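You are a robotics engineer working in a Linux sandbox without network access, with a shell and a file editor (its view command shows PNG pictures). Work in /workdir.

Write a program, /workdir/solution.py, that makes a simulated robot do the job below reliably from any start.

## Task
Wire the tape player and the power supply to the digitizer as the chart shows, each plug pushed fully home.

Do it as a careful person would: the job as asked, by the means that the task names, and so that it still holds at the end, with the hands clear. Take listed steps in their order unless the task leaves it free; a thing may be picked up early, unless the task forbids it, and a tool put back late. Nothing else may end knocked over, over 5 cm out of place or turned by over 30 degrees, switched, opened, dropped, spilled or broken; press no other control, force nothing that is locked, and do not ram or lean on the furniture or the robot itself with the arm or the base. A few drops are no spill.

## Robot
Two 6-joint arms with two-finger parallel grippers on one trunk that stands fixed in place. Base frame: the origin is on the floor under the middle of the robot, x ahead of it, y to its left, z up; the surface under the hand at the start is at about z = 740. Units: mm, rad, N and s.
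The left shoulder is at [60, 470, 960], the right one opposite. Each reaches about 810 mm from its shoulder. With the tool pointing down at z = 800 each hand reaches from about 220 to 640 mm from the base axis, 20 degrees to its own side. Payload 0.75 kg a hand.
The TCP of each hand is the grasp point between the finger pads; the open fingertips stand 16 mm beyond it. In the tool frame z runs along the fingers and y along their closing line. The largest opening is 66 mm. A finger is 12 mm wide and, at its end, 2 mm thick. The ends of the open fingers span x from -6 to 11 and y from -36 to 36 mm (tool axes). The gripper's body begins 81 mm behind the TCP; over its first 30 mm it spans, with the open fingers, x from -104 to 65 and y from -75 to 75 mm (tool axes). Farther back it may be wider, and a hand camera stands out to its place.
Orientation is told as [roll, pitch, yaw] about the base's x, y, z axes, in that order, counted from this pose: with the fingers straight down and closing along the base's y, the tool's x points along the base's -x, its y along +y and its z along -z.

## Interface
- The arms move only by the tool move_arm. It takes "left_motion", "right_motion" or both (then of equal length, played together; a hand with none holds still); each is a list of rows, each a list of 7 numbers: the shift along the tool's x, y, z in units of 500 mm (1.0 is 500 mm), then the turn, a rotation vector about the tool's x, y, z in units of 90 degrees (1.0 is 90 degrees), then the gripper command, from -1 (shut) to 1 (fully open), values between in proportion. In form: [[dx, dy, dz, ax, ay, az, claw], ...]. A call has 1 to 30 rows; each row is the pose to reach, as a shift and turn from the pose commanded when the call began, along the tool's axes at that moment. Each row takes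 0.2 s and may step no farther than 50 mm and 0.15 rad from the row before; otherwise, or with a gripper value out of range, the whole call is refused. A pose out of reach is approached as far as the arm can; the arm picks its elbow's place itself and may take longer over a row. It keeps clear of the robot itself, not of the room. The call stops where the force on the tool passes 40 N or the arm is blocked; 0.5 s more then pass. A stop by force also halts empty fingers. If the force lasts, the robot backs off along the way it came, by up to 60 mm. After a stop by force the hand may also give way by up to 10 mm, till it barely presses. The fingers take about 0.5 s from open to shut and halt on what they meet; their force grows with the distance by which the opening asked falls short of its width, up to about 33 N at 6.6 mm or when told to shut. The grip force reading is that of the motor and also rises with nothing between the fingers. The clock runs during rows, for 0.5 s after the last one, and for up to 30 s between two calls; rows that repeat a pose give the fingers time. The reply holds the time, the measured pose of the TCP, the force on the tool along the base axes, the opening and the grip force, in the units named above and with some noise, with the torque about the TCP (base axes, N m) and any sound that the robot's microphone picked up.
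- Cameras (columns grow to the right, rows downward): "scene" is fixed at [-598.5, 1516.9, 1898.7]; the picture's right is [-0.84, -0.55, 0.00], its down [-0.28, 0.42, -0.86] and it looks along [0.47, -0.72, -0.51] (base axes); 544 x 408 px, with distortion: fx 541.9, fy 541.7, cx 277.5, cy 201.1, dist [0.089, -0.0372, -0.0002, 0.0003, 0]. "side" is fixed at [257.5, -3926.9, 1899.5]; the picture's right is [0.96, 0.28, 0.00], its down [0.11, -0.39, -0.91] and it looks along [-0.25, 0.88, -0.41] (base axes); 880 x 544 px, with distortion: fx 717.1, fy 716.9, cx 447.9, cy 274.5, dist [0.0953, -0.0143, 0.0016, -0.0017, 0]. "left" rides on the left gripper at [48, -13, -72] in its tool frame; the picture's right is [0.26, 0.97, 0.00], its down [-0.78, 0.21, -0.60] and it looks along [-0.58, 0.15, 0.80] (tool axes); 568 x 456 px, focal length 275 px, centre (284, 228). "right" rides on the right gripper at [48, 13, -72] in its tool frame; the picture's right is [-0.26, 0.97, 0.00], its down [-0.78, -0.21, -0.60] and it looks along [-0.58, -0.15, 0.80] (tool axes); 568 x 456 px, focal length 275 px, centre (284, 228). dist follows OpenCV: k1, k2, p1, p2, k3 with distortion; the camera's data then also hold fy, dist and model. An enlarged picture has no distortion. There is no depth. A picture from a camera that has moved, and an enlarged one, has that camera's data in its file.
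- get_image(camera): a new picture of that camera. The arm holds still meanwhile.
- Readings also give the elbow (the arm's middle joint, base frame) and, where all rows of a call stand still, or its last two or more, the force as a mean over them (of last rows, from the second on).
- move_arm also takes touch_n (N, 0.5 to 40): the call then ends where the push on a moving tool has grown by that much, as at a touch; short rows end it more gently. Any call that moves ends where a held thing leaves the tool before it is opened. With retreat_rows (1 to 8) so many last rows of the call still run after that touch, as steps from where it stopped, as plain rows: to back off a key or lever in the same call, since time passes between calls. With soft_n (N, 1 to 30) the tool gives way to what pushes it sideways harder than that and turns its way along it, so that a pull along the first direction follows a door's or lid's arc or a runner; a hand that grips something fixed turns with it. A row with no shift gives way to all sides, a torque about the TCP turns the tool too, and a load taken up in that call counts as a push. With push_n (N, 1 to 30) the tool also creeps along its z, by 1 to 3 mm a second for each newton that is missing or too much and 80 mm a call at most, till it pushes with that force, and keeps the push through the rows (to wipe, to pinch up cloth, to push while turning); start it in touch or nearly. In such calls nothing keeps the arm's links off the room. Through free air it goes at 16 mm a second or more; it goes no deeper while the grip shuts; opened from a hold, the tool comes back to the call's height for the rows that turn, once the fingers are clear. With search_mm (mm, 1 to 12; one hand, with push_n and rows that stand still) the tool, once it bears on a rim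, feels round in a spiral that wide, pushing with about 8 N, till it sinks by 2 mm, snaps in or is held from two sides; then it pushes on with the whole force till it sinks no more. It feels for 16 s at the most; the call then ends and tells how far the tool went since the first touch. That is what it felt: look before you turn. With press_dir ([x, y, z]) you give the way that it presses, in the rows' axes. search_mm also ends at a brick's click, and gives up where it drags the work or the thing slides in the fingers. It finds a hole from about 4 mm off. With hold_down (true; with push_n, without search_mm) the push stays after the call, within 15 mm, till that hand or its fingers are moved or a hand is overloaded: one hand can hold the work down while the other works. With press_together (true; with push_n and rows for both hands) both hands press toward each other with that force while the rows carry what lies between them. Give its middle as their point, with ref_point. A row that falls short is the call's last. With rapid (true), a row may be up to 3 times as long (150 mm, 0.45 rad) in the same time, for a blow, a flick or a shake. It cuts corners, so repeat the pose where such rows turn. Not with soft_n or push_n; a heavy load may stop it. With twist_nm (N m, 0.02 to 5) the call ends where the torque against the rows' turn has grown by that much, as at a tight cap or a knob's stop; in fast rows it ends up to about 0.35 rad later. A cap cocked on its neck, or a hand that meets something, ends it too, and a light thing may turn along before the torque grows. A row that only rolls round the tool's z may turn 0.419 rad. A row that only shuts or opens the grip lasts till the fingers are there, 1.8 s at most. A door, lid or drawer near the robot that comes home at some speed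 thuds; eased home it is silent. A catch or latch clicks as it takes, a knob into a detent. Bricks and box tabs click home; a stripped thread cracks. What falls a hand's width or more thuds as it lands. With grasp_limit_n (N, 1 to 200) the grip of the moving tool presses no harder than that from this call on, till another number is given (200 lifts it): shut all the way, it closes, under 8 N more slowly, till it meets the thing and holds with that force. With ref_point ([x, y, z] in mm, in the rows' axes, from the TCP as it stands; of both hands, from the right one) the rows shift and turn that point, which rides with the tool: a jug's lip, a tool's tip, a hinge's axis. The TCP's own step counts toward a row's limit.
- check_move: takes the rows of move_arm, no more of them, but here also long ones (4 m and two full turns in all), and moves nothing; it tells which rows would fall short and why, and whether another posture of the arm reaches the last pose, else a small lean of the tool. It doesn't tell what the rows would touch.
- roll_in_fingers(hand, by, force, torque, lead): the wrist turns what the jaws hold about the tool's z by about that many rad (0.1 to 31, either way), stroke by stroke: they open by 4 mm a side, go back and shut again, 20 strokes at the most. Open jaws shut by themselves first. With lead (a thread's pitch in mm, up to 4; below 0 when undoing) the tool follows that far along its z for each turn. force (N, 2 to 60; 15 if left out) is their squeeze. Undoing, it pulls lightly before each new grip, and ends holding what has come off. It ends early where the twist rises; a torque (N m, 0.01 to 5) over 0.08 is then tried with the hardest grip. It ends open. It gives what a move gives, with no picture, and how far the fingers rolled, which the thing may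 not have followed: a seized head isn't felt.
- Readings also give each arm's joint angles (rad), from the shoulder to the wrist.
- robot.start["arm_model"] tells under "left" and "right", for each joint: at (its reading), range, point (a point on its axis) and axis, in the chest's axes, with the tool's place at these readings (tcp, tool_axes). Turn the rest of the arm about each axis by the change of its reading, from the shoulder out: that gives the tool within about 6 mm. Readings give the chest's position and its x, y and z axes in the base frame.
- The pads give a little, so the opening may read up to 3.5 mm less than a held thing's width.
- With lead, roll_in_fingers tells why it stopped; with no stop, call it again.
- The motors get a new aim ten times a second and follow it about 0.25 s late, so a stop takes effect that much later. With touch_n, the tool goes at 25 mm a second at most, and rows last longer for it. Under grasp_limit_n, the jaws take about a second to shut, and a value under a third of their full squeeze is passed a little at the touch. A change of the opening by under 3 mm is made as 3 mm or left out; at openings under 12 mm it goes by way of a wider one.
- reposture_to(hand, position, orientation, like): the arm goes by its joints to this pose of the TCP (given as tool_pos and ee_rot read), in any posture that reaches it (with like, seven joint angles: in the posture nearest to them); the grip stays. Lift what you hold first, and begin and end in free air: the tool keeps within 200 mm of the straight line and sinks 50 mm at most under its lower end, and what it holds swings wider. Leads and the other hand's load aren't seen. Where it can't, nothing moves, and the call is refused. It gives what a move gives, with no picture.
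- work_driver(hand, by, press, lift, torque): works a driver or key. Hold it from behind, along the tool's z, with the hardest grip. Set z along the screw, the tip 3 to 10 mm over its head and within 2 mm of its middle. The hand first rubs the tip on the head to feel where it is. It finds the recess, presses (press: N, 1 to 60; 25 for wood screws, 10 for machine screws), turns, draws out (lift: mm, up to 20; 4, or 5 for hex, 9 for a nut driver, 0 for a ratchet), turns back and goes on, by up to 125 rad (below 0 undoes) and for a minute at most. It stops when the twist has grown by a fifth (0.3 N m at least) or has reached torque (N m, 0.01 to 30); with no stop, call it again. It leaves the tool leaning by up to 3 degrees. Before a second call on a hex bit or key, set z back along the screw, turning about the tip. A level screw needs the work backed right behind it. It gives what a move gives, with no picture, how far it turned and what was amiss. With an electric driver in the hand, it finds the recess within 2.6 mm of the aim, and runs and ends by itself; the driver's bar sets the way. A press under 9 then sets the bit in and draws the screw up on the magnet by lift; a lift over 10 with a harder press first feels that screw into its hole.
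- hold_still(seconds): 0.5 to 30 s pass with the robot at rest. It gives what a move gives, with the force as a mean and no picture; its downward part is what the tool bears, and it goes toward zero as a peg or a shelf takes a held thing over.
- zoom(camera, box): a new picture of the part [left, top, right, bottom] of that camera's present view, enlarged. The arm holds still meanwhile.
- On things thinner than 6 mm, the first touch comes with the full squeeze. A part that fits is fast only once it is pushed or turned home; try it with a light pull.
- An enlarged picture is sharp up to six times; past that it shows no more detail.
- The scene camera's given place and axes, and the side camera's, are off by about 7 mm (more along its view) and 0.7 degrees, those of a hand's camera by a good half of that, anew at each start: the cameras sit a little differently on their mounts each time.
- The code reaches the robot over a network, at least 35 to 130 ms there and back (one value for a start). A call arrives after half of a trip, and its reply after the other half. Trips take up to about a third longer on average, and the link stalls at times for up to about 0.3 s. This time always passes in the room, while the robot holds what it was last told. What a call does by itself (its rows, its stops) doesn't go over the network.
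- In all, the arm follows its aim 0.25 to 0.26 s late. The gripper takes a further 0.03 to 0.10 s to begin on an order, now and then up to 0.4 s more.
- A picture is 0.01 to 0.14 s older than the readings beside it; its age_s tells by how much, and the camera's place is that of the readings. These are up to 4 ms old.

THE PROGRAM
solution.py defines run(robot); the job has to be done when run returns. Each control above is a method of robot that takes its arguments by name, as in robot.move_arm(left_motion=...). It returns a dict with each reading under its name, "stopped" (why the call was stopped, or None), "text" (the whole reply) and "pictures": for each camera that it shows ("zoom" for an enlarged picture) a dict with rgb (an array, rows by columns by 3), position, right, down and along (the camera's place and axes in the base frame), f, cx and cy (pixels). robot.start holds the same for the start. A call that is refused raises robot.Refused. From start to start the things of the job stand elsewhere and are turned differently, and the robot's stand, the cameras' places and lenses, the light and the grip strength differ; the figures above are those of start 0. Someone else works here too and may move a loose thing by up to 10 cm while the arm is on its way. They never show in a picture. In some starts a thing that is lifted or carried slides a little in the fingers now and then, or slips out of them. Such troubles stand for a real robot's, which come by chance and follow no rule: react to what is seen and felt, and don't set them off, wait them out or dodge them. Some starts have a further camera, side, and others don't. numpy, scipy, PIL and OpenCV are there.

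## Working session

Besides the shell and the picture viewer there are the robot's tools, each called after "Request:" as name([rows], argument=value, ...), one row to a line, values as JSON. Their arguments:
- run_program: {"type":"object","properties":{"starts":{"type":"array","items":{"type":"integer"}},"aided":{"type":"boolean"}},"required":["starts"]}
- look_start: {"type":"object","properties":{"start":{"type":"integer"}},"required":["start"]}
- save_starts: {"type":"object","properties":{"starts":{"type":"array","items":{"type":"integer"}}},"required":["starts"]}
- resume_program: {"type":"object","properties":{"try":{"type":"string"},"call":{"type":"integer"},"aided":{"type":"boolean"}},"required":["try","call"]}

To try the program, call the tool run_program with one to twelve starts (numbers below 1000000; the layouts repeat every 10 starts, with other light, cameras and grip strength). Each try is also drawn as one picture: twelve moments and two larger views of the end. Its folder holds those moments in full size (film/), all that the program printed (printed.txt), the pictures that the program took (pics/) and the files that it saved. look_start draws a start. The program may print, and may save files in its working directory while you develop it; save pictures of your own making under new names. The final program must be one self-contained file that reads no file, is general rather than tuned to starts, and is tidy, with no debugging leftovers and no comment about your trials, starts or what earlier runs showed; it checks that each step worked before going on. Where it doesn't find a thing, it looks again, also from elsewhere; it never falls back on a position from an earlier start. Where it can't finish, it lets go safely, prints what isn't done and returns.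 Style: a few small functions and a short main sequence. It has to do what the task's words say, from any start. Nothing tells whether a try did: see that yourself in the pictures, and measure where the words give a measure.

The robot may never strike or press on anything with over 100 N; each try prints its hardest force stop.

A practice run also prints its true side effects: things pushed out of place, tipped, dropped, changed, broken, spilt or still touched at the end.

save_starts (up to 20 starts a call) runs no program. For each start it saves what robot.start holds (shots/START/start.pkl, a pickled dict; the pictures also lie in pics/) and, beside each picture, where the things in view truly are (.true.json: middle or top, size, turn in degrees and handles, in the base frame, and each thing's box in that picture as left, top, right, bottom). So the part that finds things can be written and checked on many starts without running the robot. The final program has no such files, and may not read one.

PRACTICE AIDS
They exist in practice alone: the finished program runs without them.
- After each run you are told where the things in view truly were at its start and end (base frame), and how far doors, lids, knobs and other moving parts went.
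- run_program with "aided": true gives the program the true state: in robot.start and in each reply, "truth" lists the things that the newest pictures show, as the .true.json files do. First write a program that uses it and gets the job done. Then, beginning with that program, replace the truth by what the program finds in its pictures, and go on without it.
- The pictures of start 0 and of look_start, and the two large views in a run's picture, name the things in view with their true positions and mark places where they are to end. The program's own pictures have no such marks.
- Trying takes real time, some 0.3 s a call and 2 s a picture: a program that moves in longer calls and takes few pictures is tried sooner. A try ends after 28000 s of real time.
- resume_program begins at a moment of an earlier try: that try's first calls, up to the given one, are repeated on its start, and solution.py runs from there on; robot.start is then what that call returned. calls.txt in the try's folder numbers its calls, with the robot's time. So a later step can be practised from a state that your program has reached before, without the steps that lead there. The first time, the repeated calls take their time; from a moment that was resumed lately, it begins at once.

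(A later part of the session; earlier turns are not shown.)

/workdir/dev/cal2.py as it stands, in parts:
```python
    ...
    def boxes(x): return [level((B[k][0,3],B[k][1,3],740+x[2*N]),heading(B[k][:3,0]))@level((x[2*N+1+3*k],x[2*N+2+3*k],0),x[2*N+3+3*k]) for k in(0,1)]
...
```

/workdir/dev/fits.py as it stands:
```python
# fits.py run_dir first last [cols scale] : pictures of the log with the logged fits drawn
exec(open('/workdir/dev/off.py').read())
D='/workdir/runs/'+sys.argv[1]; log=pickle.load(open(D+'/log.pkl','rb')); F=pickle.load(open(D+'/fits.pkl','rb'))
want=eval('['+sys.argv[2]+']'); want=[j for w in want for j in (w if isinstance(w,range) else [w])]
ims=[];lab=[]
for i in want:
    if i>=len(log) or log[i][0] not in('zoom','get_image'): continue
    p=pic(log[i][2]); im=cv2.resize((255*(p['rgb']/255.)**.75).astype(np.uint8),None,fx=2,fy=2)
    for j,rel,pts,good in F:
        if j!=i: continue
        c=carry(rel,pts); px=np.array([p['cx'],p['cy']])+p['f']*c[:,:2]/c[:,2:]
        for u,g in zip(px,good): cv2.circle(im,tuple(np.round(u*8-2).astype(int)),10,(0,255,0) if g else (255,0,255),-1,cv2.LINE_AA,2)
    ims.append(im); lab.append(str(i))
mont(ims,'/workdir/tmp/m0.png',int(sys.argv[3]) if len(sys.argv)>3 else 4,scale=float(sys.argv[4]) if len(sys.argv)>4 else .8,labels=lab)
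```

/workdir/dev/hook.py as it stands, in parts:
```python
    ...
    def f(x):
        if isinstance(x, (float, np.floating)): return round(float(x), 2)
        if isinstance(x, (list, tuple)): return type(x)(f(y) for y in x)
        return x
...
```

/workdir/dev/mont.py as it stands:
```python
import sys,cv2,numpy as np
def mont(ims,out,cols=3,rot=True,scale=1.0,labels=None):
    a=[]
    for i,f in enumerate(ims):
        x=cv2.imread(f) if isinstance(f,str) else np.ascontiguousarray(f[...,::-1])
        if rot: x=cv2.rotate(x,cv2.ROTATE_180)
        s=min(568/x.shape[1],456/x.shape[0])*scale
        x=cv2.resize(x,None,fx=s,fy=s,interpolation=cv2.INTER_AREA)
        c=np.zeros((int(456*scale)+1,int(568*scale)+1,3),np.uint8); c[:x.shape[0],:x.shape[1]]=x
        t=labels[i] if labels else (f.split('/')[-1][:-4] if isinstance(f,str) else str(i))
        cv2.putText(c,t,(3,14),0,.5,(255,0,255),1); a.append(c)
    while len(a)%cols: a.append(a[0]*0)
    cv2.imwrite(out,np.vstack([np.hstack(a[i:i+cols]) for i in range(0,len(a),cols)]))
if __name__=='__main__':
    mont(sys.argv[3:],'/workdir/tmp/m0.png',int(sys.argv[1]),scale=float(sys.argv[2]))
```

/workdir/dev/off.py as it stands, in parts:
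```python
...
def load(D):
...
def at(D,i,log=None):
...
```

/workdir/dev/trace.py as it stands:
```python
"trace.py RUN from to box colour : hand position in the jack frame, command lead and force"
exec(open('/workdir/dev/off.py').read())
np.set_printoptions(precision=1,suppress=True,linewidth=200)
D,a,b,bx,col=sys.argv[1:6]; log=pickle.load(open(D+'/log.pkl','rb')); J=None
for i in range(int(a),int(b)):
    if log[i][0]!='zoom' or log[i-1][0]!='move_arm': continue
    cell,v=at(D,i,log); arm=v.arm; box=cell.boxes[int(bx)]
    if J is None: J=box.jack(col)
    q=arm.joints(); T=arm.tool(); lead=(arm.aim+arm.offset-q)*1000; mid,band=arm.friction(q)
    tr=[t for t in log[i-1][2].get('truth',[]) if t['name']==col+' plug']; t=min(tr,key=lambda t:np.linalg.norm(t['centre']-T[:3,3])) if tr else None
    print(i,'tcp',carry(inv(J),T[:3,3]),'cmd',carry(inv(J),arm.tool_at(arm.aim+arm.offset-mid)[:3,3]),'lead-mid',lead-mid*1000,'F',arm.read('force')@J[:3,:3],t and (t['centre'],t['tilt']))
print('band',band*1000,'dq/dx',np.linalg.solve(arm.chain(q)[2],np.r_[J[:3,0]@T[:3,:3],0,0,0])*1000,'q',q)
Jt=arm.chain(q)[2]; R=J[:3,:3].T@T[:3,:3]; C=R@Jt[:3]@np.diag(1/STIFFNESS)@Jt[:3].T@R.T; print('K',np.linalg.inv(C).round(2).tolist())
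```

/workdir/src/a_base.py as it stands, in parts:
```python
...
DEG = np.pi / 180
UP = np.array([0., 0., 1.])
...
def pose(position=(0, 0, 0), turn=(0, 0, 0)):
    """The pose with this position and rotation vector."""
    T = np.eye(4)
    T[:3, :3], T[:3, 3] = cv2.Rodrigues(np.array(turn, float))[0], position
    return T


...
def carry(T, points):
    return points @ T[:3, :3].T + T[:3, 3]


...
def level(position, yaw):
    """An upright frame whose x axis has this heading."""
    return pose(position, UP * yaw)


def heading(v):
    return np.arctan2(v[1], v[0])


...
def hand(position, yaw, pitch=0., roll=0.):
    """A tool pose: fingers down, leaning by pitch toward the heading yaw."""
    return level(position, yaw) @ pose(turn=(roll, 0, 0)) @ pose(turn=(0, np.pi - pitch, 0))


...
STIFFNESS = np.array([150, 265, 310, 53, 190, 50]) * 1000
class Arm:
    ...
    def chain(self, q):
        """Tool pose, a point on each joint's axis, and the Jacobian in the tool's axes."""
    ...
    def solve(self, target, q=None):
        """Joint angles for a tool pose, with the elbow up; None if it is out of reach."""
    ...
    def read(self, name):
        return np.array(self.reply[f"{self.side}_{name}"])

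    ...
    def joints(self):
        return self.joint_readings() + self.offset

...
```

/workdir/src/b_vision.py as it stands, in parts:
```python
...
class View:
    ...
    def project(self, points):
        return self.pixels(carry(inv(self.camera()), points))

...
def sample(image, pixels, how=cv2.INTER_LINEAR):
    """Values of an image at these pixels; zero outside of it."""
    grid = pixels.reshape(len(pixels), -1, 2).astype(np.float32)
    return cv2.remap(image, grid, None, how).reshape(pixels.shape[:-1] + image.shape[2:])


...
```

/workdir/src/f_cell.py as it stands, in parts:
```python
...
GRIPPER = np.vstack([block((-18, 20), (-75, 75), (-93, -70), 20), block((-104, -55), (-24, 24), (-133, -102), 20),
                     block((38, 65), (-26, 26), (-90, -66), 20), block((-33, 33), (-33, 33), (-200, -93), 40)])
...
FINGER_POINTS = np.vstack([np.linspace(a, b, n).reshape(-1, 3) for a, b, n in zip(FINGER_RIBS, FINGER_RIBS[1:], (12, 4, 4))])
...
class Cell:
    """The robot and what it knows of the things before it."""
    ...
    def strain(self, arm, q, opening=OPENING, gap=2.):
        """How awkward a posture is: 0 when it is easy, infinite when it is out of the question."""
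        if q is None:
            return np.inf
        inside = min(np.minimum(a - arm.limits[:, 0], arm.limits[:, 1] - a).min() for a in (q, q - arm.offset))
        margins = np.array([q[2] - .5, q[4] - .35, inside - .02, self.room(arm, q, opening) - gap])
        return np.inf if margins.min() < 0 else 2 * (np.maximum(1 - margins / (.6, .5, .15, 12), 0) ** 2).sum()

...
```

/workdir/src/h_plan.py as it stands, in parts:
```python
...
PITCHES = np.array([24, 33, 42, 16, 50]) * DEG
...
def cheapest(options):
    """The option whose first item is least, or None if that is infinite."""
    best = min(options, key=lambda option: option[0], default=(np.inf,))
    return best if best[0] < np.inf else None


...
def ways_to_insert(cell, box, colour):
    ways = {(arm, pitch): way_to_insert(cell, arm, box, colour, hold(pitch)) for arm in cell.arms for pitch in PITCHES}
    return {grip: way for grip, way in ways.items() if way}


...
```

```bash
cd /workdir && cut -c1-150 runs/016_start1/notes.txt | head -12; python3 dev/trace.py runs/016_start1 3 15 1 black;  python3 - <<'E'
import pickle
log=pickle.load(open('runs/016_start1/log.pkl','rb'))
for i in range(7,15): print(i,log[i][0],log[i][2].get('clock'),log[i][2].get('right_grip_width'),log[i][2]['text'][:150].replace('\n',' '))
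E
python3 dev/fits.py 016_start1 "8,12,14" 3 .8
```

```text
[1] held 11.7 69 0.86 [ 0.3 -0.1 -0.1 -0. 0.6 -0.3]
[2] tip [-13.2 -0.7 -1.7] 29 0.97 [ 0. -0.7 0.2 0.5] F -5.1
[6] tip [-2.3 -0.1 -0.1] 33 0.97 [-0.2 0.1 0.3 -0.3] F -0.39
[10] tip [ 5.1 0.1 -0. ] 35 0.97 [0.1 0.3 0. 0. ] F -10.2
[12] tip [ 5.5 -0.2 -0.1] 33 0.92 [10.2 -6.9 0.2 2.6] F 0.22
[14] tip [ 2.3 -0.8 0.8] 17 0.46 [10.9 -5.5 -4.1 0.2] F 2.81
Traceback (most recent call last):
  File "solution.py", line 1646, in run
    _run(_Spy(robot))
    ~~~~^^^^^^^^^^^^^
  File "solution.py", line 1603, in run
    experiment(cell, arm, None if st["rel"] is None else arm.mount @ st["rel"])
6 tcp [-32.1   2.7  12.6] cmd [-31.8   3.   12.9] lead-mid [-0.1 -0.7  0.7 -2.4 -2.6 -2.7] F [-0.4 -1.4 -0.7] ([460.0, -191.0, 785.0], 89)
10 tcp [-24.    3.5  13.4] cmd [-22.6   0.4   4.9] lead-mid [-6.2 21.3 -6.3 -2.2 -1.4 -8.8] F [-10.2  -7.8   6.3] ([468.0, -191.0, 786.0], 87)
12 tcp [-14.1  -3.1  13.3] cmd [-20.9   0.6   4.5] lead-mid [13.4 17.2 -0.6  8.1 -1.1  4.4] F [ 0.2 -7.7  1.9] ([478.0, -199.0, 786.0], 88)
14 tcp [-5.6 -9.9  8.7] cmd [-10.8  -7.3   5. ] lead-mid [  8.8   6.4  -1.7  16.9   5.7 -10.3] F [ 2.9 -3.1  0.6] ([486.0, -206.0, 782.0], 97)
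band [ 2.3 19.6  4.5  2.   2.7  2.2] dq/dx [-1.6  1.7 -3.4  1.1  0.6 -2.9] q [ 0.7  0.6  1.7 -0.7  0.7  1.2]
K [[2.06, 1.03, -1.33], [1.03, 1.22, -0.91], [-1.33, -0.91, 1.76]]
7 move_arm 143.8 11.7 clock: 143.8 left_tool_pos: [267.7, 469.0, 1077.7] left_ee_rot: [-0.018, 0.032, -0.018] left_force: [1.9, 0.0, 0.6] left_mean force: [1.76, -0.29, 0.1
8 move_arm 145.4 11.7 clock: 145.4 left_tool_pos: [267.7, 469.0, 1077.8] left_ee_rot: [-0.018, 0.032, -0.018] left_force: [1.7, 0.3, 0.3] left_mean force: [1.7, -0.27, -0.0
9 move_arm 147.2 11.7 clock: 147.2 left_tool_pos: [267.7, 469.0, 1077.9] left_ee_rot: [-0.018, 0.032, -0.018] left_force: [1.4, 0.1, -1.7] left_mean force: [0.75, 0.1, -0.6
10 zoom None None 1.90 times; it has an f, cx and cy of its own
11 move_arm 149.2 11.7 clock: 149.2 left_tool_pos: [267.6, 469.0, 1078.0] left_ee_rot: [-0.017, 0.029, -0.017] left_force: [1.2, 0.7, -1.1] left_mean force: [0.61, 0.12, -0.
12 zoom None None 1.90 times; it has an f, cx and cy of its own
13 move_arm 151.3 11.7 clock: 151.3 left_tool_pos: [267.6, 469.0, 1078.1] left_ee_rot: [-0.017, 0.029, -0.017] left_force: [0.9, 0.5, -0.6] left_mean force: [0.87, -0.58, -0
14 zoom None None 1.90 times; it has an f, cx and cy of its own
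```

View /workdir/tmp/m0.png

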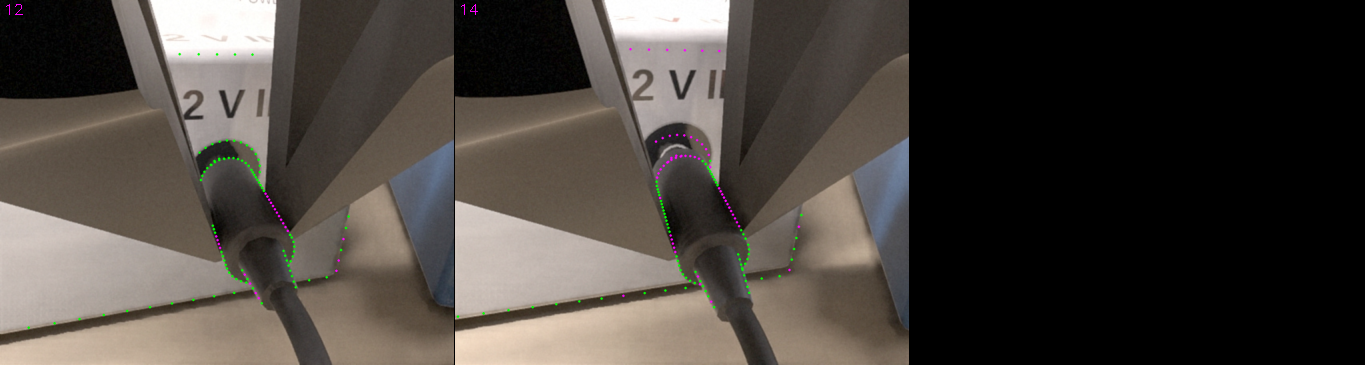

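```bash
cd /workdir && cat > tmp/t9.py <<'E'
exec(open('/workdir/dev/off.py').read())
np.set_printoptions(precision=1,suppress=True,linewidth=200)
D=sys.argv[1]; log=pickle.load(open(D+'/log.pkl','rb')); a,b=int(sys.argv[2]),int(sys.argv[3])
for i in range(a,b):
    if log[i][0]!='move_arm': continue
    side='right' if 'right_motion' in log[i][1] else 'left'; k=side=='right'
    cell,_=at(D,i,log); arm=cell.arms[k]; aim=log[i+1][3]['arms'][k][2]; q=arm.joints(); T,_,J=arm.chain(q); R=T[:3,:3]; o=log[i][2]
    F=np.array(o.get(side+'_mean force',o[side+'_force'])); M=np.array(o[side+'_ft_torque'])*1000
    tau=-np.r_[F@R,M@R]@J; lead=(aim+arm.offset-q)*1000
    print(i,'lead',lead,'read',tau/STIFFNESS*1000,'diff',tau/STIFFNESS*1000-lead,'F',F)
E
python3 tmp/t9.py runs/015_start1 3 34
```

```text
3 lead [ -3.   -4.6 -11.1  -6.8  -3.3  -4.3] read [ 3.4 -1.  -8.5 -8.7 -9.1 -1.6] diff [ 6.4  3.6  2.5 -1.8 -5.8  2.7] F [-6.5 -5.5  2.7]
4 lead [ -2.7 -43.8  -5.5  -3.6  -0.8  -2.6] read [-2.8 -4.8  1.7 -2.5  3.7 -1.2] diff [-0.2 38.9  7.2  1.   4.5  1.3] F [ 2.8  3.4 -3.9]
6 lead [ -3.3  -0.6 -17.1  -5.2   8.7   0.6] read [  0.9  -1.3 -10.5 -10.3  -9.2  -0. ] diff [  4.2  -0.7   6.7  -5.1 -18.   -0.6] F [-8.8 -6.7  2.6]
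7 lead [ -6.4  -0.2 -17.5  -4.7   4.1  -5.1] read [ -0.3   0.1 -12.5 -12.2 -12.1   0.2] diff [  6.    0.4   5.   -7.4 -16.2   5.3] F [-11.6  -8.1   4.5]
8 lead [ -7.1  -1.3 -15.7 -11.6   2.7   2.2] read [ -4.2  -0.8 -13.2 -16.4 -11.7   0.1] diff [  2.9   0.4   2.6  -4.8 -14.4  -2. ] F [-12.6  -7.4   4. ]
9 lead [-14.7  -6.4 -12.4 -20.1  -3.6   3.3] read [-11.2  -1.5 -11.4 -23.1  -9.9  -1.3] diff [ 3.5  4.9  1.1 -3.1 -6.3 -4.6] F [-12.1  -3.9   3.4]
10 lead [-19.5  -5.8 -16.  -23.2  -3.7   6. ] read [-14.7  -4.  -16.7 -29.  -12.6   0.3] diff [ 4.8  1.8 -0.7 -5.8 -8.9 -5.7] F [-16.7  -6.3   3.1]
11 lead [-24.1  -6.3 -17.9 -25.5  -4.5   0.3] read [-19.3  -2.6 -14.6 -33.1 -11.4  -1.4] diff [ 4.8  3.7  3.3 -7.6 -6.9 -1.7] F [-16.4  -3.9   3.7]
12 lead [-27.6  -7.  -19.2 -29.6  -4.8   4. ] read [-22.3  -4.7 -18.  -37.1 -13.1   0. ] diff [ 5.3  2.3  1.3 -7.5 -8.4 -4. ] F [-19.2  -5.    3.3]
13 lead [-25.2 -11.  -19.7 -18.2  -2.9   0.9] read [-19.3  -5.6 -15.1 -33.5 -10.4  -0.7] diff [  5.8   5.4   4.6 -15.3  -7.5  -1.6] F [-15.6  -3.2   1.8]
15 lead [  9.2 -44.4   8.4  -4.  -10.4   0.8] read [ 1.9  0.8  9.2  9.1  7.4 -2.7] diff [-7.3 45.2  0.8 13.1 17.8 -3.6] F [ 8.3  5.6 -2.5]
16 lead [  2.1 -37.5  -0.1   4.1  -2.9  -2.6] read [-1.8 -0.7  7.7  7.7  7.3  0.4] diff [-3.8 36.8  7.8  3.5 10.2  3. ] F [ 7.   5.8 -3.1]
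17 lead [  2.9 -44.4  -0.7  -7.5   2.2   4.7] read [-4.4 -2.5  8.5  3.8  9.  -1.6] diff [-7.3 41.9  9.2 11.4  6.9 -6.3] F [ 7.6  7.5 -4.7]
18 lead [  3.4 -45.3   1.2  -5.6   3.8  -0.3] read [-3.8 -3.3  7.8  3.4  9.8 -1. ] diff [-7.2 42.   6.6  9.1  6.  -0.6] F [ 7.2  6.7 -5.4]
22 lead [ -2.8  -2.  -12.   -2.6   0.6  -1. ] read [ 0.5  1.6 -4.6 -5.4 -5.6 -0.6] diff [ 3.3  3.6  7.4 -2.8 -6.2  0.4] F [-4.6 -3.1  3. ]
23 lead [ -2.9  -3.4 -11.6   2.5   5.8  -3.8] read [ 4.1 -1.  -7.2 -5.5 -6.4  0.6] diff [  7.    2.4   4.3  -7.9 -12.2   4.4] F [-5.1 -5.3  1.8]
25 lead [ -7.7  -1.7 -16.5  -2.    5.7  -6.1] read [ -0.5  -0.8 -10.4 -11.1  -8.7   0.6] diff [  7.2   0.9   6.1  -9.1 -14.4   6.7] F [-9.3 -6.4  3. ]
26 lead [ -8.9  -1.4 -16.5  -4.5   4.6  -5.4] read [ -1.6  -1.4 -11.8 -14.3  -9.4  -0.2] diff [  7.3   0.    4.7  -9.8 -14.1   5.2] F [-10.6  -6.8   3. ]
27 lead [-13.4  -6.3  -9.9  -9.3  -3.9  -3.5] read [ -5.9   0.6 -12.  -19.4  -9.9  -1.2] diff [  7.5   6.9  -2.1 -10.1  -6.    2.3] F [-12.6  -6.5   4.6]
28 lead [-15.5  -5.6 -10.8  -9.4  -3.1  -4.7] read [-10.4   1.7  -8.5 -17.5  -6.8  -1.3] diff [ 5.1  7.3  2.3 -8.  -3.7  3.4] F [-10.9  -3.6   4.1]
29 lead [-18.7  -6.4 -10.6 -13.6  -2.9   0.9] read [-13.8   1.4  -8.4 -19.7  -7.4  -1.3] diff [ 4.9  7.9  2.2 -6.1 -4.5 -2.2] F [-11.2  -2.1   4.4]
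30 lead [-21.6  -7.6 -11.1 -16.7  -3.1   7.7] read [-18.2  -0.5  -8.7 -20.   -5.7   1.5] diff [ 3.4  7.1  2.4 -3.3 -2.6 -6.3] F [-11.5  -1.1   3. ]
31 lead [-23.9 -10.3  -9.5 -22.4  -4.1   7.7] read [-18.8  -2.7 -11.8 -27.6  -6.5   0. ] diff [ 5.1  7.6 -2.3 -5.2 -2.4 -7.7] F [-13.6  -2.5   2.2]
32 lead [-26.5 -11.6 -12.1 -19.4  -2.7  -2.8] read [-23.5  -2.6  -8.1 -26.8  -3.6  -0.5] diff [ 2.9  9.   4.  -7.5 -1.   2.3] F [-11.2   1.4   1.4]
33 lead [-20.  -13.9 -13.1 -21.9  -2.3   4.8] read [-14.4  -8.  -13.9 -27.   -7.2   0.4] diff [ 5.6  5.9 -0.8 -5.1 -4.9 -4.4] F [-12.4  -3.   -0.6]
```

```bash
cd /workdir && cat dev/pl1.py; cat > tmp/t10.py <<'E'
exec(open('/workdir/dev/off.py').read())
D='runs/014_start0'; log=pickle.load(open(D+'/log.pkl','rb')); ims=[]
for bi in (1,2):
  best=[]
  for i in range(20,300):
    if log[i][0] not in('zoom','get_image') or log[i][3]['boxes'][2] is None: continue
    cell,v=at(D,i,log); b=cell.boxes[bi]
    x,y=np.meshgrid(np.arange(150,-10,-.4),np.arange(130,-130,-.4),indexing='ij'); P=carry(b.frame,np.dstack([x,y,0*x+75])); px=v.project(P)
    vis=sample(v.clear,px,cv2.INTER_NEAREST); best.append((vis[np.abs(y)<b.width/2].mean(),i,sample(v.rgb,px)))
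  best.sort(key=lambda t:-t[0]); ims+=[b[2] for b in best[:2]]
cv2.imwrite('tmp/m0.png',np.vstack([np.hstack(ims[:2]),np.hstack(ims[2:])])[...,::-1])
E
python3 tmp/t10.py
```

```text
exec(open('/workdir/dev/off.py').read())
L=pickle.load(open('/workdir/tmp/layouts.pkl','rb'))
log=pickle.load(open('/workdir/runs/008_start0/log.pkl','rb'))
for s,T in L.items():
    cell=Cell(types.SimpleNamespace(start=log[0][2]))
    for b in cell.boxes:
        t=[t for t in T if t['name']==b.name][0]; b.frame=level((*t['centre'][:2],740),(t['yaw']+90)*DEG)@pose((-b.depth/2,0,0))
    for t in T:
        if t['name'].endswith('plug'):
            c=t['name'].split()[0]; lead=[u for u in T if u['name']==c+' lead'][0]; d=level((0,0,0),t['yaw']*DEG)[:3,1]; d=d*np.sign(d@(np.array(t['centre'])-lead['centre']))
            cell.plugs.append(Plug(c,level((*t['centre'][:2],746.5),heading(d))@pose((12,0,0))))
    out=[]; t0=time.time()
    while cell.plugs:
        due=jacks_due(cell); job=choose_job(cell,due)
        if not job: out.append('STUCK '+str([(p.colour,p.middle().round()) for p in cell.plugs])); [print('   ',a.side,[(r,None if (q:=a.solve(rolled(p.frame,r*DEG)@inv(hold(pt*DEG,r*DEG)))) is None else (q[[1,2,4]].round(2).tolist(),round(cell.room(a,q,24)))) for r in (-30,-20,20,30)]) for p in cell.plugs for a in cell.arms[:1] for pt in (24,)]; break
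        cost,arm,pitch,box,plug=job; pk=way_to_pick(cell,arm,plug,pitch)
        if box is None:
            out.append(f'{plug.colour[0]}>lay {arm.side[0]}'); box=[b for b in cell.open_boxes(plug.colour) if (b,plug.colour) in due][0]; out.append(box.name[0]+str([(a.side[0],round(p/DEG),round(float(w[0]),1),round(w[1]/DEG)) for (a,p),w in due[box,plug.colour].items()][:3]))
        else: out.append(f'{plug.colour[0]}>{box.name[0]} {arm.side[0]}{pitch/DEG:.0f}/{pk[1]/DEG:.0f}/{due[box,plug.colour][arm,pitch][1]/DEG:.0f}({cost:.1f})')
        box.filled.add(plug.colour); cell.plugs.remove(plug)
    print(s,'  '.join(out),'%.0fs'%(time.time()-t0))
```

View /workdir/tmp/m0.png

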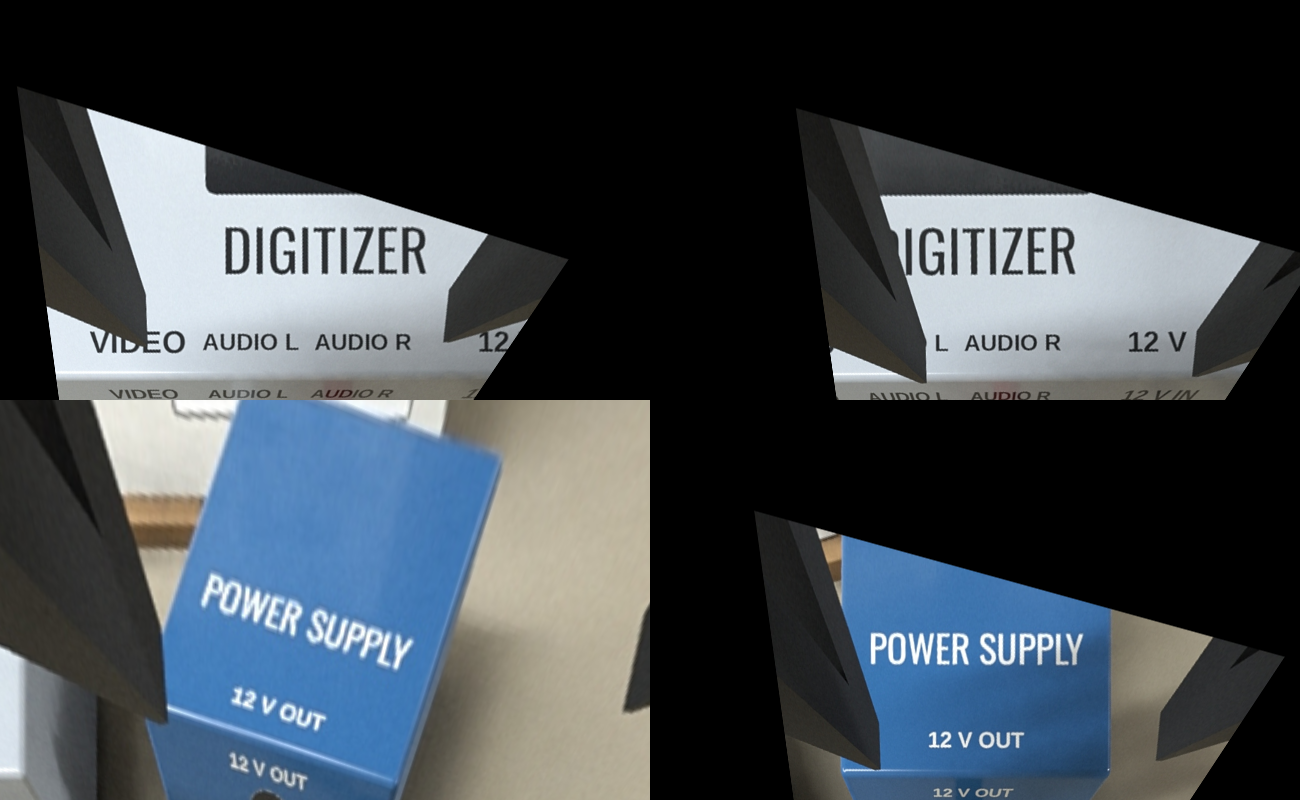

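```bash
cd /workdir && cat > tmp/t11.py <<'E'
exec(open('/workdir/dev/off.py').read())
from scipy.spatial.distance import cdist
L=pickle.load(open('/workdir/tmp/layouts.pkl','rb'))
log=pickle.load(open('/workdir/runs/008_start0/log.pkl','rb'))
def parts(arm,q,opening):
    T,joints,_=arm.chain(q)
    fingers=np.vstack([(FINGER_POINTS+(0,opening/2,0))*(1,side,1) for side in (-1,1)])
    links=np.vstack([np.linspace(joints[1],joints[2],6)[2:],np.linspace(joints[2],joints[4],7)[1:]])
    hand_=carry(T,np.vstack([fingers[::2],GRIPPER]))
    return np.vstack([hand_,links]),np.r_[np.zeros(len(hand_)),np.full(len(links),45)]
def apart(A,B): return (cdist(A[0],B[0])-A[1][:,None]-B[1]).min()
print(len(GRIPPER),len(FINGER_POINTS))
for s,T in L.items():
    cell=Cell(types.SimpleNamespace(start=log[0][2]))
    for b in cell.boxes:
        t=[t for t in T if t['name']==b.name][0]; b.frame=level((*t['centre'][:2],740),(t['yaw']+90)*DEG)@pose((-b.depth/2,0,0))
    out=''
    for box,colour in [(cell.digitizer,c) for c in cell.digitizer.jacks]+[(cell.supply,'black')]:
        ways=ways_to_insert(cell,box,colour); out+=f' | {box.name[0]}{colour[0]}'
        for arm in cell.arms:
            w=cheapest((w[0]+3*abs(p-PITCHES[0]),p,w) for (a,p),w in ways.items() if a is arm)
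            if not w or w[0]>5: continue
            A=parts(arm,w[2][2],12); helper=cell.arms[arm is cell.arms[0]]; opts=[]
            for x,y in itertools.product((25,55),np.linspace(-box.width/2+18,box.width/2-18,5)):
                p=carry(box.frame,np.array([x,y,box.height+8.]))
                for turn,pitch,spin in itertools.product((0,-30,30),(20,35,50,65),(0,-60,60)):
                    q=helper.solve(hand(p,heading(p-helper.shoulder)+turn*DEG,pitch*DEG)@pose((0,0,-16),UP*spin*DEG))
                    c=cell.strain(helper,q,0,0)
                    if c<6:
                        d=apart(A,parts(helper,q,0))
                        if d>35: opts.append((c+abs(y-box.jacks[colour])/60+2*max(0,1-(d-35)/40)+abs(turn)/60+abs(spin)/120,x,y,turn,pitch,spin,d))
            o=cheapest(opts); out+=f' {arm.side[0]}:'+('none' if not o else '%.1f(%d,%d t%d p%d s%d d%d)'%o)
    print(s,out,flush=True)
E
time python3 tmp/t11.py
```

```text
201 60
0  | dy l:4.1(55,-102 t30 p20 s0 d81) r:none | dw l:4.0(55,-102 t30 p20 s60 d68) r:4.8(55,102 t-30 p35 s60 d39) | dr l:4.3(55,-102 t30 p20 s60 d47) r:3.9(55,102 t-30 p35 s60 d72) | db r:4.2(25,102 t0 p20 s-60 d72) | pb r:none
1  | dy l:3.8(55,-102 t0 p20 s0 d76) r:none | dw l:3.4(55,-102 t30 p20 s0 d73) r:5.7(25,102 t-30 p50 s60 d37) | dr l:3.5(55,-102 t30 p20 s0 d57) r:4.4(25,102 t-30 p35 s60 d65) | db r:4.8(25,102 t0 p35 s-60 d76) | pb r:none
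2  | dy l:3.9(55,0 t30 p50 s0 d85) r:none | dw l:3.7(55,-51 t30 p20 s-60 d68) r:none | dr l:3.1(55,-51 t30 p50 s0 d77) r:5.8(25,102 t-30 p65 s60 d54) | db r:5.8(25,102 t-30 p65 s-60 d104) | pb r:none
3  | dy l:3.5(55,-51 t30 p20 s0 d78) r:none | dw l:4.0(55,-51 t30 p50 s0 d92) r:none | dr l:3.9(25,-102 t30 p50 s0 d74) r:5.7(25,102 t-30 p50 s60 d48) | db l:2.8(55,-102 t30 p50 s0 d74) r:5.4(25,51 t-30 p65 s60 d63) | pb l:2.2(55,0 t30 p50 s0 d72) r:none
4  | dy l:3.8(55,0 t30 p50 s0 d87) r:none | dw l:3.5(55,0 t30 p50 s0 d67) r:none | dr l:2.8(55,-51 t30 p65 s60 d77) r:5.8(25,102 t-30 p65 s60 d55) | db r:5.9(25,102 t-30 p65 s-60 d105) | pb r:none
5  | dy l:3.3(55,0 t0 p20 s0 d55) r:none | dw l:3.2(55,0 t30 p50 s0 d75) r:none | dr l:3.2(55,-51 t30 p50 s0 d77) r:none | db l:2.8(55,-102 t30 p50 s0 d75) r:8.6(25,102 t0 p50 s-60 d39) | pb r:none
6  | dy l:3.6(55,-102 t0 p20 s0 d82) r:none | dw l:3.4(55,-102 t30 p20 s0 d74) r:5.0(55,102 t-30 p35 s60 d45) | dr l:3.5(55,-102 t0 p20 s-60 d54) r:4.0(25,102 t-30 p35 s0 d67) | db r:4.6(55,102 t0 p35 s0 d74) | pb r:none
7  | dy l:3.7(55,-102 t0 p20 s0 d73) r:none | dw l:3.7(55,-102 t30 p20 s60 d74) r:4.9(55,102 t-30 p50 s60 d50) | dr l:3.4(55,-102 t30 p20 s60 d65) r:4.2(25,102 t-30 p35 s60 d66) | db r:4.6(55,102 t0 p35 s0 d78) | pb r:none
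8  | dy r:none | dw r:none | dr r:none | db r:none | pb r:none
9  | dy l:3.6(55,-102 t0 p20 s0 d74) r:none | dw l:3.7(25,-102 t30 p20 s0 d68) r:5.8(25,102 t-30 p50 s60 d37) | dr l:3.7(55,-102 t30 p20 s60 d59) r:4.3(25,102 t-30 p35 s60 d65) | db r:4.6(55,102 t0 p35 s0 d76) | pb r:none
real	0m41.891s
user	0m40.099s
sys	0m1.976s
```

```bash
cd /workdir && cat > tmp/t12.py <<'E'
exec(open('tmp/t11.py').read().split('print(len(GRIPPER)')[0])
for s,T in L.items():
    cell=Cell(types.SimpleNamespace(start=log[0][2]))
    for b in cell.boxes:
        t=[t for t in T if t['name']==b.name][0]; b.frame=level((*t['centre'][:2],740),(t['yaw']+90)*DEG)@pose((-b.depth/2,0,0))
    print(s,[(b.frame[:2,3].round().tolist(),round(heading(b.frame[:3,0])/DEG)) for b in cell.boxes],[(t['centre'][:2],t['yaw']) for t in T if 'chart' in t['name']])
    if s!=8: continue
    for box,colour in [(cell.digitizer,c) for c in cell.digitizer.jacks]+[(cell.supply,'black')]:
        print('  ',colour,[(a.side[0],round(p/DEG),round(float(w[0]),1),round(w[1]/DEG)) for (a,p),w in ways_to_insert(cell,box,colour).items()])
E
python3 tmp/t12.py
```

```text
0 [([495.0, 267.0], 7), ([489.0, -68.0], 2), ([509.0, -286.0], -16)] [([776.0, -153.0], -89.0)]
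1 [([489.0, 221.0], -1), ([493.0, -114.0], -4), ([452.0, -310.0], -28)] [([793.0, -204.0], -89.0)]
2 [([664.0, 69.0], -40), ([423.0, -157.0], -40), ([299.0, -323.0], -42)] [([544.0, -487.0], -135.0)]
3 [([692.0, 101.0], -37), ([442.0, -118.0], -40), ([284.0, -235.0], -53)] [([531.0, -434.0], -140.0)]
4 [([663.0, 46.0], -44), ([406.0, -170.0], -41), ([250.0, -323.0], -59)] [([508.0, -461.0], -141.0)]
5 [([653.0, 123.0], -45), ([455.0, -147.0], -48), ([348.0, -326.0], -61)] [([651.0, -392.0], -134.0)]
6 [([499.0, 253.0], 2), ([536.0, -86.0], 8), ([491.0, -275.0], -25)] [([827.0, -228.0], -90.0)]
7 [([534.0, 267.0], -3), ([530.0, -71.0], 2), ([513.0, -288.0], -1)] [([839.0, -192.0], -85.0)]
8 [([689.0, -26.0], -49), ([448.0, -271.0], -51), ([299.0, -415.0], -44)] [([573.0, -569.0], -134.0)]
   yellow [('r', 24, 0.1, 0), ('r', 33, 0.1, 0), ('r', 42, 0.1, 0), ('r', 16, 0.3, 0), ('r', 50, 0.1, 0)]
   white [('r', 24, 0.1, 0), ('r', 33, 0.1, 0), ('r', 42, 0.1, 0), ('r', 16, 0.3, 0), ('r', 50, 0.1, 0)]
   red [('r', 24, 0.1, 0), ('r', 33, 0.1, 0), ('r', 42, 0.1, 0), ('r', 16, 0.3, 0), ('r', 50, 0.1, 0)]
   black [('r', 24, 0.2, 0), ('r', 33, 0.1, 0), ('r', 42, 0.1, 0), ('r', 16, 0.5, 0), ('r', 50, 0.1, 0)]
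   black [('r', 24, 0.7, -10), ('r', 33, 0.5, -10), ('r', 42, 0.8, -20), ('r', 16, 1.0, -10), ('r', 50, 1.4, -38)]
9 [([507.0, 266.0], -1), ([525.0, -70.0], 0), ([474.0, -272.0], 1)] [([825.0, -193.0], -100.0)]
```

```bash
cd /workdir && ls && wc -l src/*.py && cat src/a_base.py
```

```text
__pycache__
dev
pics
runs
shots
solution.py
src
start0
tmp
  281 src/a_base.py
  143 src/b_vision.py
  194 src/c_boxes.py
  174 src/d_plugs.py
  180 src/f_cell.py
   88 src/g_survey.py
  160 src/h_plan.py
  221 src/i_act.py
   81 src/z_main.py
 1522 total
"""Wire the tape player and the power supply to the digitizer as the chart shows.

The arms first calibrate their joints and cameras on the boxes. Each plug is then found,
gripped, measured in the fingers, lined up with its jack by eye, pushed home and checked.
Lengths are in mm, angles in rad, and poses are 4 x 4 matrices in the base frame.
"""
import contextlib
import itertools

import cv2
import numpy as np
from scipy.spatial.transform import Rotation

DEG = np.pi / 180
UP = np.array([0., 0., 1.])


class Trouble(Exception):
    """A step did not work and has to be done over."""


class OutOfReach(Trouble):
    """No arm gets there."""


class Lost(Trouble):
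    """A box, given as the argument, is not where it was."""


# ---------------------------------------------------------------- poses

def pose(position=(0, 0, 0), turn=(0, 0, 0)):
    """The pose with this position and rotation vector."""
    T = np.eye(4)
    T[:3, :3], T[:3, 3] = cv2.Rodrigues(np.array(turn, float))[0], position
    return T


def pose_of_axes(position, axes):
    return pose(position, Rotation.from_matrix(np.transpose(axes)).as_rotvec())


def inv(T):
    return np.linalg.inv(T)


def carry(T, points):
    return points @ T[:3, :3].T + T[:3, 3]


def twist(T):
    """Position and rotation vector of a pose, as six numbers."""
    return np.r_[T[:3, 3], Rotation.from_matrix(T[:3, :3]).as_rotvec()]


def moved(T, step):
    """The pose after a shift and turn along its own axes."""
    return T @ pose(step[:3], step[3:])


def adjoint(T):
    """Maps small steps along the axes of T to the frame that T is given in."""
    R = T[:3, :3]
    return np.block([[R, np.cross(T[:3, 3], R.T).T], [0 * R, R]])


def level(position, yaw):
    """An upright frame whose x axis has this heading."""
    return pose(position, UP * yaw)


def heading(v):
    return np.arctan2(v[1], v[0])


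def wrap(angle):
    return (angle + np.pi) % (2 * np.pi) - np.pi


def unit(v):
    return v / np.maximum(np.linalg.norm(v, axis=-1, keepdims=True), 1e-9)


def hand(position, yaw, pitch=0., roll=0.):
    """A tool pose: fingers down, leaning by pitch toward the heading yaw."""
    return level(position, yaw) @ pose(turn=(roll, 0, 0)) @ pose(turn=(0, np.pi - pitch, 0))


def raised(T, dz):
    return pose(UP * dz) @ T


def spread(mm, degrees):
    """Standard deviations for the six numbers of a twist."""
    return np.r_[np.ones(3) * mm, np.ones(3) * degrees * DEG]


# ---------------------------------------------------------------- arms

JOINTS = [0, 1, 3, 4, 5, 6]
OPENING, HAND_LENGTH, ARM_LENGTH = 66., 199.7, 604.
PICTURE, FOCAL_LENGTH = np.array([568, 456]), 275.
ARM_PLAY = np.r_[np.array([1, 1, 1, 1.5, 1.5, 2.5]) * DEG, spread((2.5, 2.5, 6), .4)]
STILL = np.array([.5, .5, .7, 1.2, 1.2, 2.5]) / 1000
STIFFNESS = np.array([150, 265, 310, 53, 190, 50]) * 1000


class Arm:
    """One arm with its calibration: the tilt of its stand, joint offsets and the camera's mount."""

    def __init__(self, robot, side):
        start, model = robot.start, robot.start["arm_model"][side]
        chest = np.array(start["chest position"])
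        self.robot, self.side, self.reply = robot, side, start
        self.home = np.array(model["at"])[JOINTS]
        self.limits = np.array(model["range"])[JOINTS]
        self.points = np.array(model["point"])[JOINTS] + chest
        self.axes = unit(np.array(model["axis"])[JOINTS])
        self.home_tool = pose_of_axes(model["tcp"] + chest, model["tool_axes"])
        self.shoulder = self.points[1]
        self.stand, self.offset, self.sag = np.eye(4), np.zeros(6), np.zeros(6)
        self.aim = self.joint_readings()
        self.given_mount = inv(self.tool_reading()) @ camera_reading(start["pictures"][side])
        self.mount = self.given_mount
        self.opening = OPENING

    def chain(self, q):
        """Tool pose, a point on each joint's axis, and the Jacobian in the tool's axes."""
        T, points, axes = self.stand, [], []
        for point, axis, angle in zip(self.points, self.axes, q - self.home):
            points.append(carry(T, point))
            axes.append(T[:3, :3] @ axis)
            joint = pose(turn=axis * angle)
            joint[:3, 3] = point - joint[:3, :3] @ point
            T = T @ joint
        T = T @ self.home_tool
        points, axes, R = np.array(points), np.array(axes), T[:3, :3]
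        return T, points, np.hstack([np.cross(axes, T[:3, 3] - points) @ R, axes @ R]).T

    def tool_at(self, q):
        return self.chain(q)[0]

    def solve(self, target, q=None):
        """Joint angles for a tool pose, with the elbow up; None if it is out of reach."""
        if q is None:
            azimuth = heading(target[:3, 3] - HAND_LENGTH * target[:3, 2] - self.shoulder)
            here = heading(self.home_tool[:3, 3] - self.shoulder)
            roll = wrap(heading(np.cross(target[:3, 1], UP)) - azimuth)
            q = np.array([self.home[0] + self.axes[0, 2] * wrap(azimuth - here), .4, 1.5, 0, 1.1,
                          roll * np.sign(self.axes[5, 2])])
        if np.linalg.norm(target[:3, 3] - HAND_LENGTH * target[:3, 2] - carry(self.stand, self.shoulder)) > ARM_LENGTH:
            return None
        scale = np.array([1, 1, 1, 200, 200, 200])
        for _ in range(40):
            T, _, J = self.chain(q)
            error, J = twist(inv(T) @ target) * scale, J * scale[:, None]
            if np.abs(error).max() < .01:
                return q
            step = np.linalg.solve(J.T @ J + 4 * np.eye(6), J.T @ error)
            q = q + step * min(1, .4 / np.abs(step).max())
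        return None

    def read(self, name):
        return np.array(self.reply[f"{self.side}_{name}"])

    def tool_reading(self):
        turn = Rotation.from_euler("xyz", self.read("ee_rot")).as_rotvec()
        return self.stand @ pose(self.read("tool_pos"), turn) @ pose(turn=(0, np.pi, 0))

    def joint_readings(self):
        """The joint readings, freed of their rounding by the finer reading of the tool."""
        rounded = self.read("joint angles")[JOINTS]
        T, _, J = self.chain(rounded)
        J = J / spread(.1, .05)[:, None]
        error = twist(inv(T) @ self.tool_reading()) / spread(.1, .05)
        return rounded + np.linalg.solve(J.T @ J + np.eye(6) / .0005 ** 2, J.T @ error)

    def joints(self):
        return self.joint_readings() + self.offset

    def tool(self):
        return self.tool_at(self.joints())

    def send(self, path, **options):
        """Command these joint angles, a row each. False if the arm fell short."""
        units = np.r_[[500] * 3, [np.pi / 2] * 3]
        for i in range(0, len(path), 30):
            start = inv(self.tool_at(self.aim))
            rows = [np.r_[twist(start @ self.tool_at(q - self.offset)) / units, 2 * self.opening / OPENING - 1].tolist()
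                    for q in path[i:i + 30]]
            self.reply = self.robot.move_arm(**{f"{self.side}_motion": rows}, **options)
            if self.reply["stopped"] or "out of reach" in self.reply["text"]:
                self.aim = self.joint_readings()
                return False
            self.aim = path[i:i + 30][-1] - self.offset
        return True

    def follow(self, postures, stride=40., settle=2, **options):
        """Command a smooth way through these joint angles, at most stride mm a row."""
        corners = np.array([self.aim + self.offset, *postures])
        fine = np.vstack([corners[:1]] + [np.linspace(a, b, 9)[1:] for a, b in zip(corners, corners[1:])])
        tools = [self.tool_at(q) for q in fine]
        steps = [twist(inv(a) @ b).reshape(2, 3) for a, b in zip(tools, tools[1:])]
        length = np.r_[0, np.cumsum((np.linalg.norm(steps, axis=2) / (stride, .13)).max(axis=1) + 1e-6)]
        times = np.linspace(0, 1, int(1.5 * length[-1]) + 2)[1:]
        way = np.r_[3 * times ** 2 - 2 * times ** 3, [1] * settle] * length[-1]
        return self.send(np.transpose([np.interp(way, length, angles) for angles in fine.T]), **options)

    def friction(self, q):
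        """Middle and half width of the band by which the command can lead the joints at rest."""
        joints = self.chain(q)[1]
        reach = np.linalg.norm((joints[4] - joints[1])[:2])
        return (self.sag + np.array([0, 8 - .069 * reach, -6, 0, 0, 0]) / 1000,
                np.array([2.3, 7 + .028 * reach, 4.5, 2, 2.7, 2.2]) / 1000)

    def move(self, postures, force=(0, 0, 0), **options):
        """Go through these joint angles, leading by what friction and a force on the tool take."""
        before, path = self.joints(), []
        for a, b in zip([before, *postures], postures):
            way = np.where(np.abs(b - a) > STILL, np.sign(b - a), 0)
            middle, band = self.friction(b)
            path += [a + middle + way * band, b + middle + way * band]
        T, _, J = self.chain(b)
        path[-1] = path[-1] + (force @ T[:3, :3]) @ J[:3] / STIFFNESS
        arrived = self.follow(path, **options)
        if arrived and not np.any(force):
            self.sag = self.sag + .4 * np.abs(way) * np.clip(b - self.joints(), -.008, .008)
        return arrived

    def glide(self, target, stride=15., **options):
        """Move the tool to a pose along a straight line."""
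        start, postures = self.tool(), [self.joints()]
        step = twist(inv(start) @ target)
        for part in np.linspace(0, 1, int(np.linalg.norm(step[:3]) / 25) + 2)[1:]:
            postures.append(self.solve(moved(start, step * part), postures[-1]))
            if postures[-1] is None:
                raise OutOfReach(f"the {self.side} arm can't reach")
        return self.move(postures[1:], stride=stride, **options)

    def settle(self, target, point, tolerance, tries=6):
        """Bring the tool to a pose, till this point of it is within the tolerance; gives what is left."""
        def miss():
            return np.linalg.norm((carry(self.tool(), point) - carry(target, point)) / tolerance)
        for _ in range(tries):
            if miss() < 1:
                break
            self.glide(target, stride=10)
        return miss()

    def grip(self, opening):
        """Set the fingers with the arm at rest; gives the width that they stop at."""
        self.opening = opening
        self.send([self.aim + self.offset] * 5)
        return float(self.read("grip_width"))

    def reposture(self, q):
        """Let the robot find its own way to these joint angles."""
        T = inv(self.stand) @ self.tool_at(q - self.offset)
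        turn = Rotation.from_matrix((T @ pose(turn=(0, np.pi, 0)))[:3, :3]).as_euler("xyz")
        self.reply = self.robot.reposture_to(hand=self.side, position=T[:3, 3].tolist(), orientation=turn.tolist(),
                                             like=np.insert(q - self.offset, 2, 0).tolist())
        self.aim = self.joint_readings() if self.reply["stopped"] else q - self.offset

    def look(self, box=None):
        """A picture from the hand's camera, enlarged if a box is given."""
        if box is None:
            picture = self.robot.get_image(camera=self.side)["pictures"][self.side]
        else:
            picture = self.robot.zoom(camera=self.side, box=[int(v) for v in box])["pictures"]["zoom"]
        return View(self, picture)

    def look_at(self, point, zoom):
        """A picture enlarged so many times round a point."""
        x, y, z = carry(inv(self.tool() @ self.mount), point)
        half = PICTURE / zoom / 2
        middle = np.clip(PICTURE / 2 + FOCAL_LENGTH * np.array([x, y]) / max(z, 1), half, PICTURE - half)
        return self.look((*(middle - half), *(middle + half)))


def camera_reading(picture):
    return pose_of_axes(picture["position"], [picture[k] for k in ("right", "down", "along")])
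```

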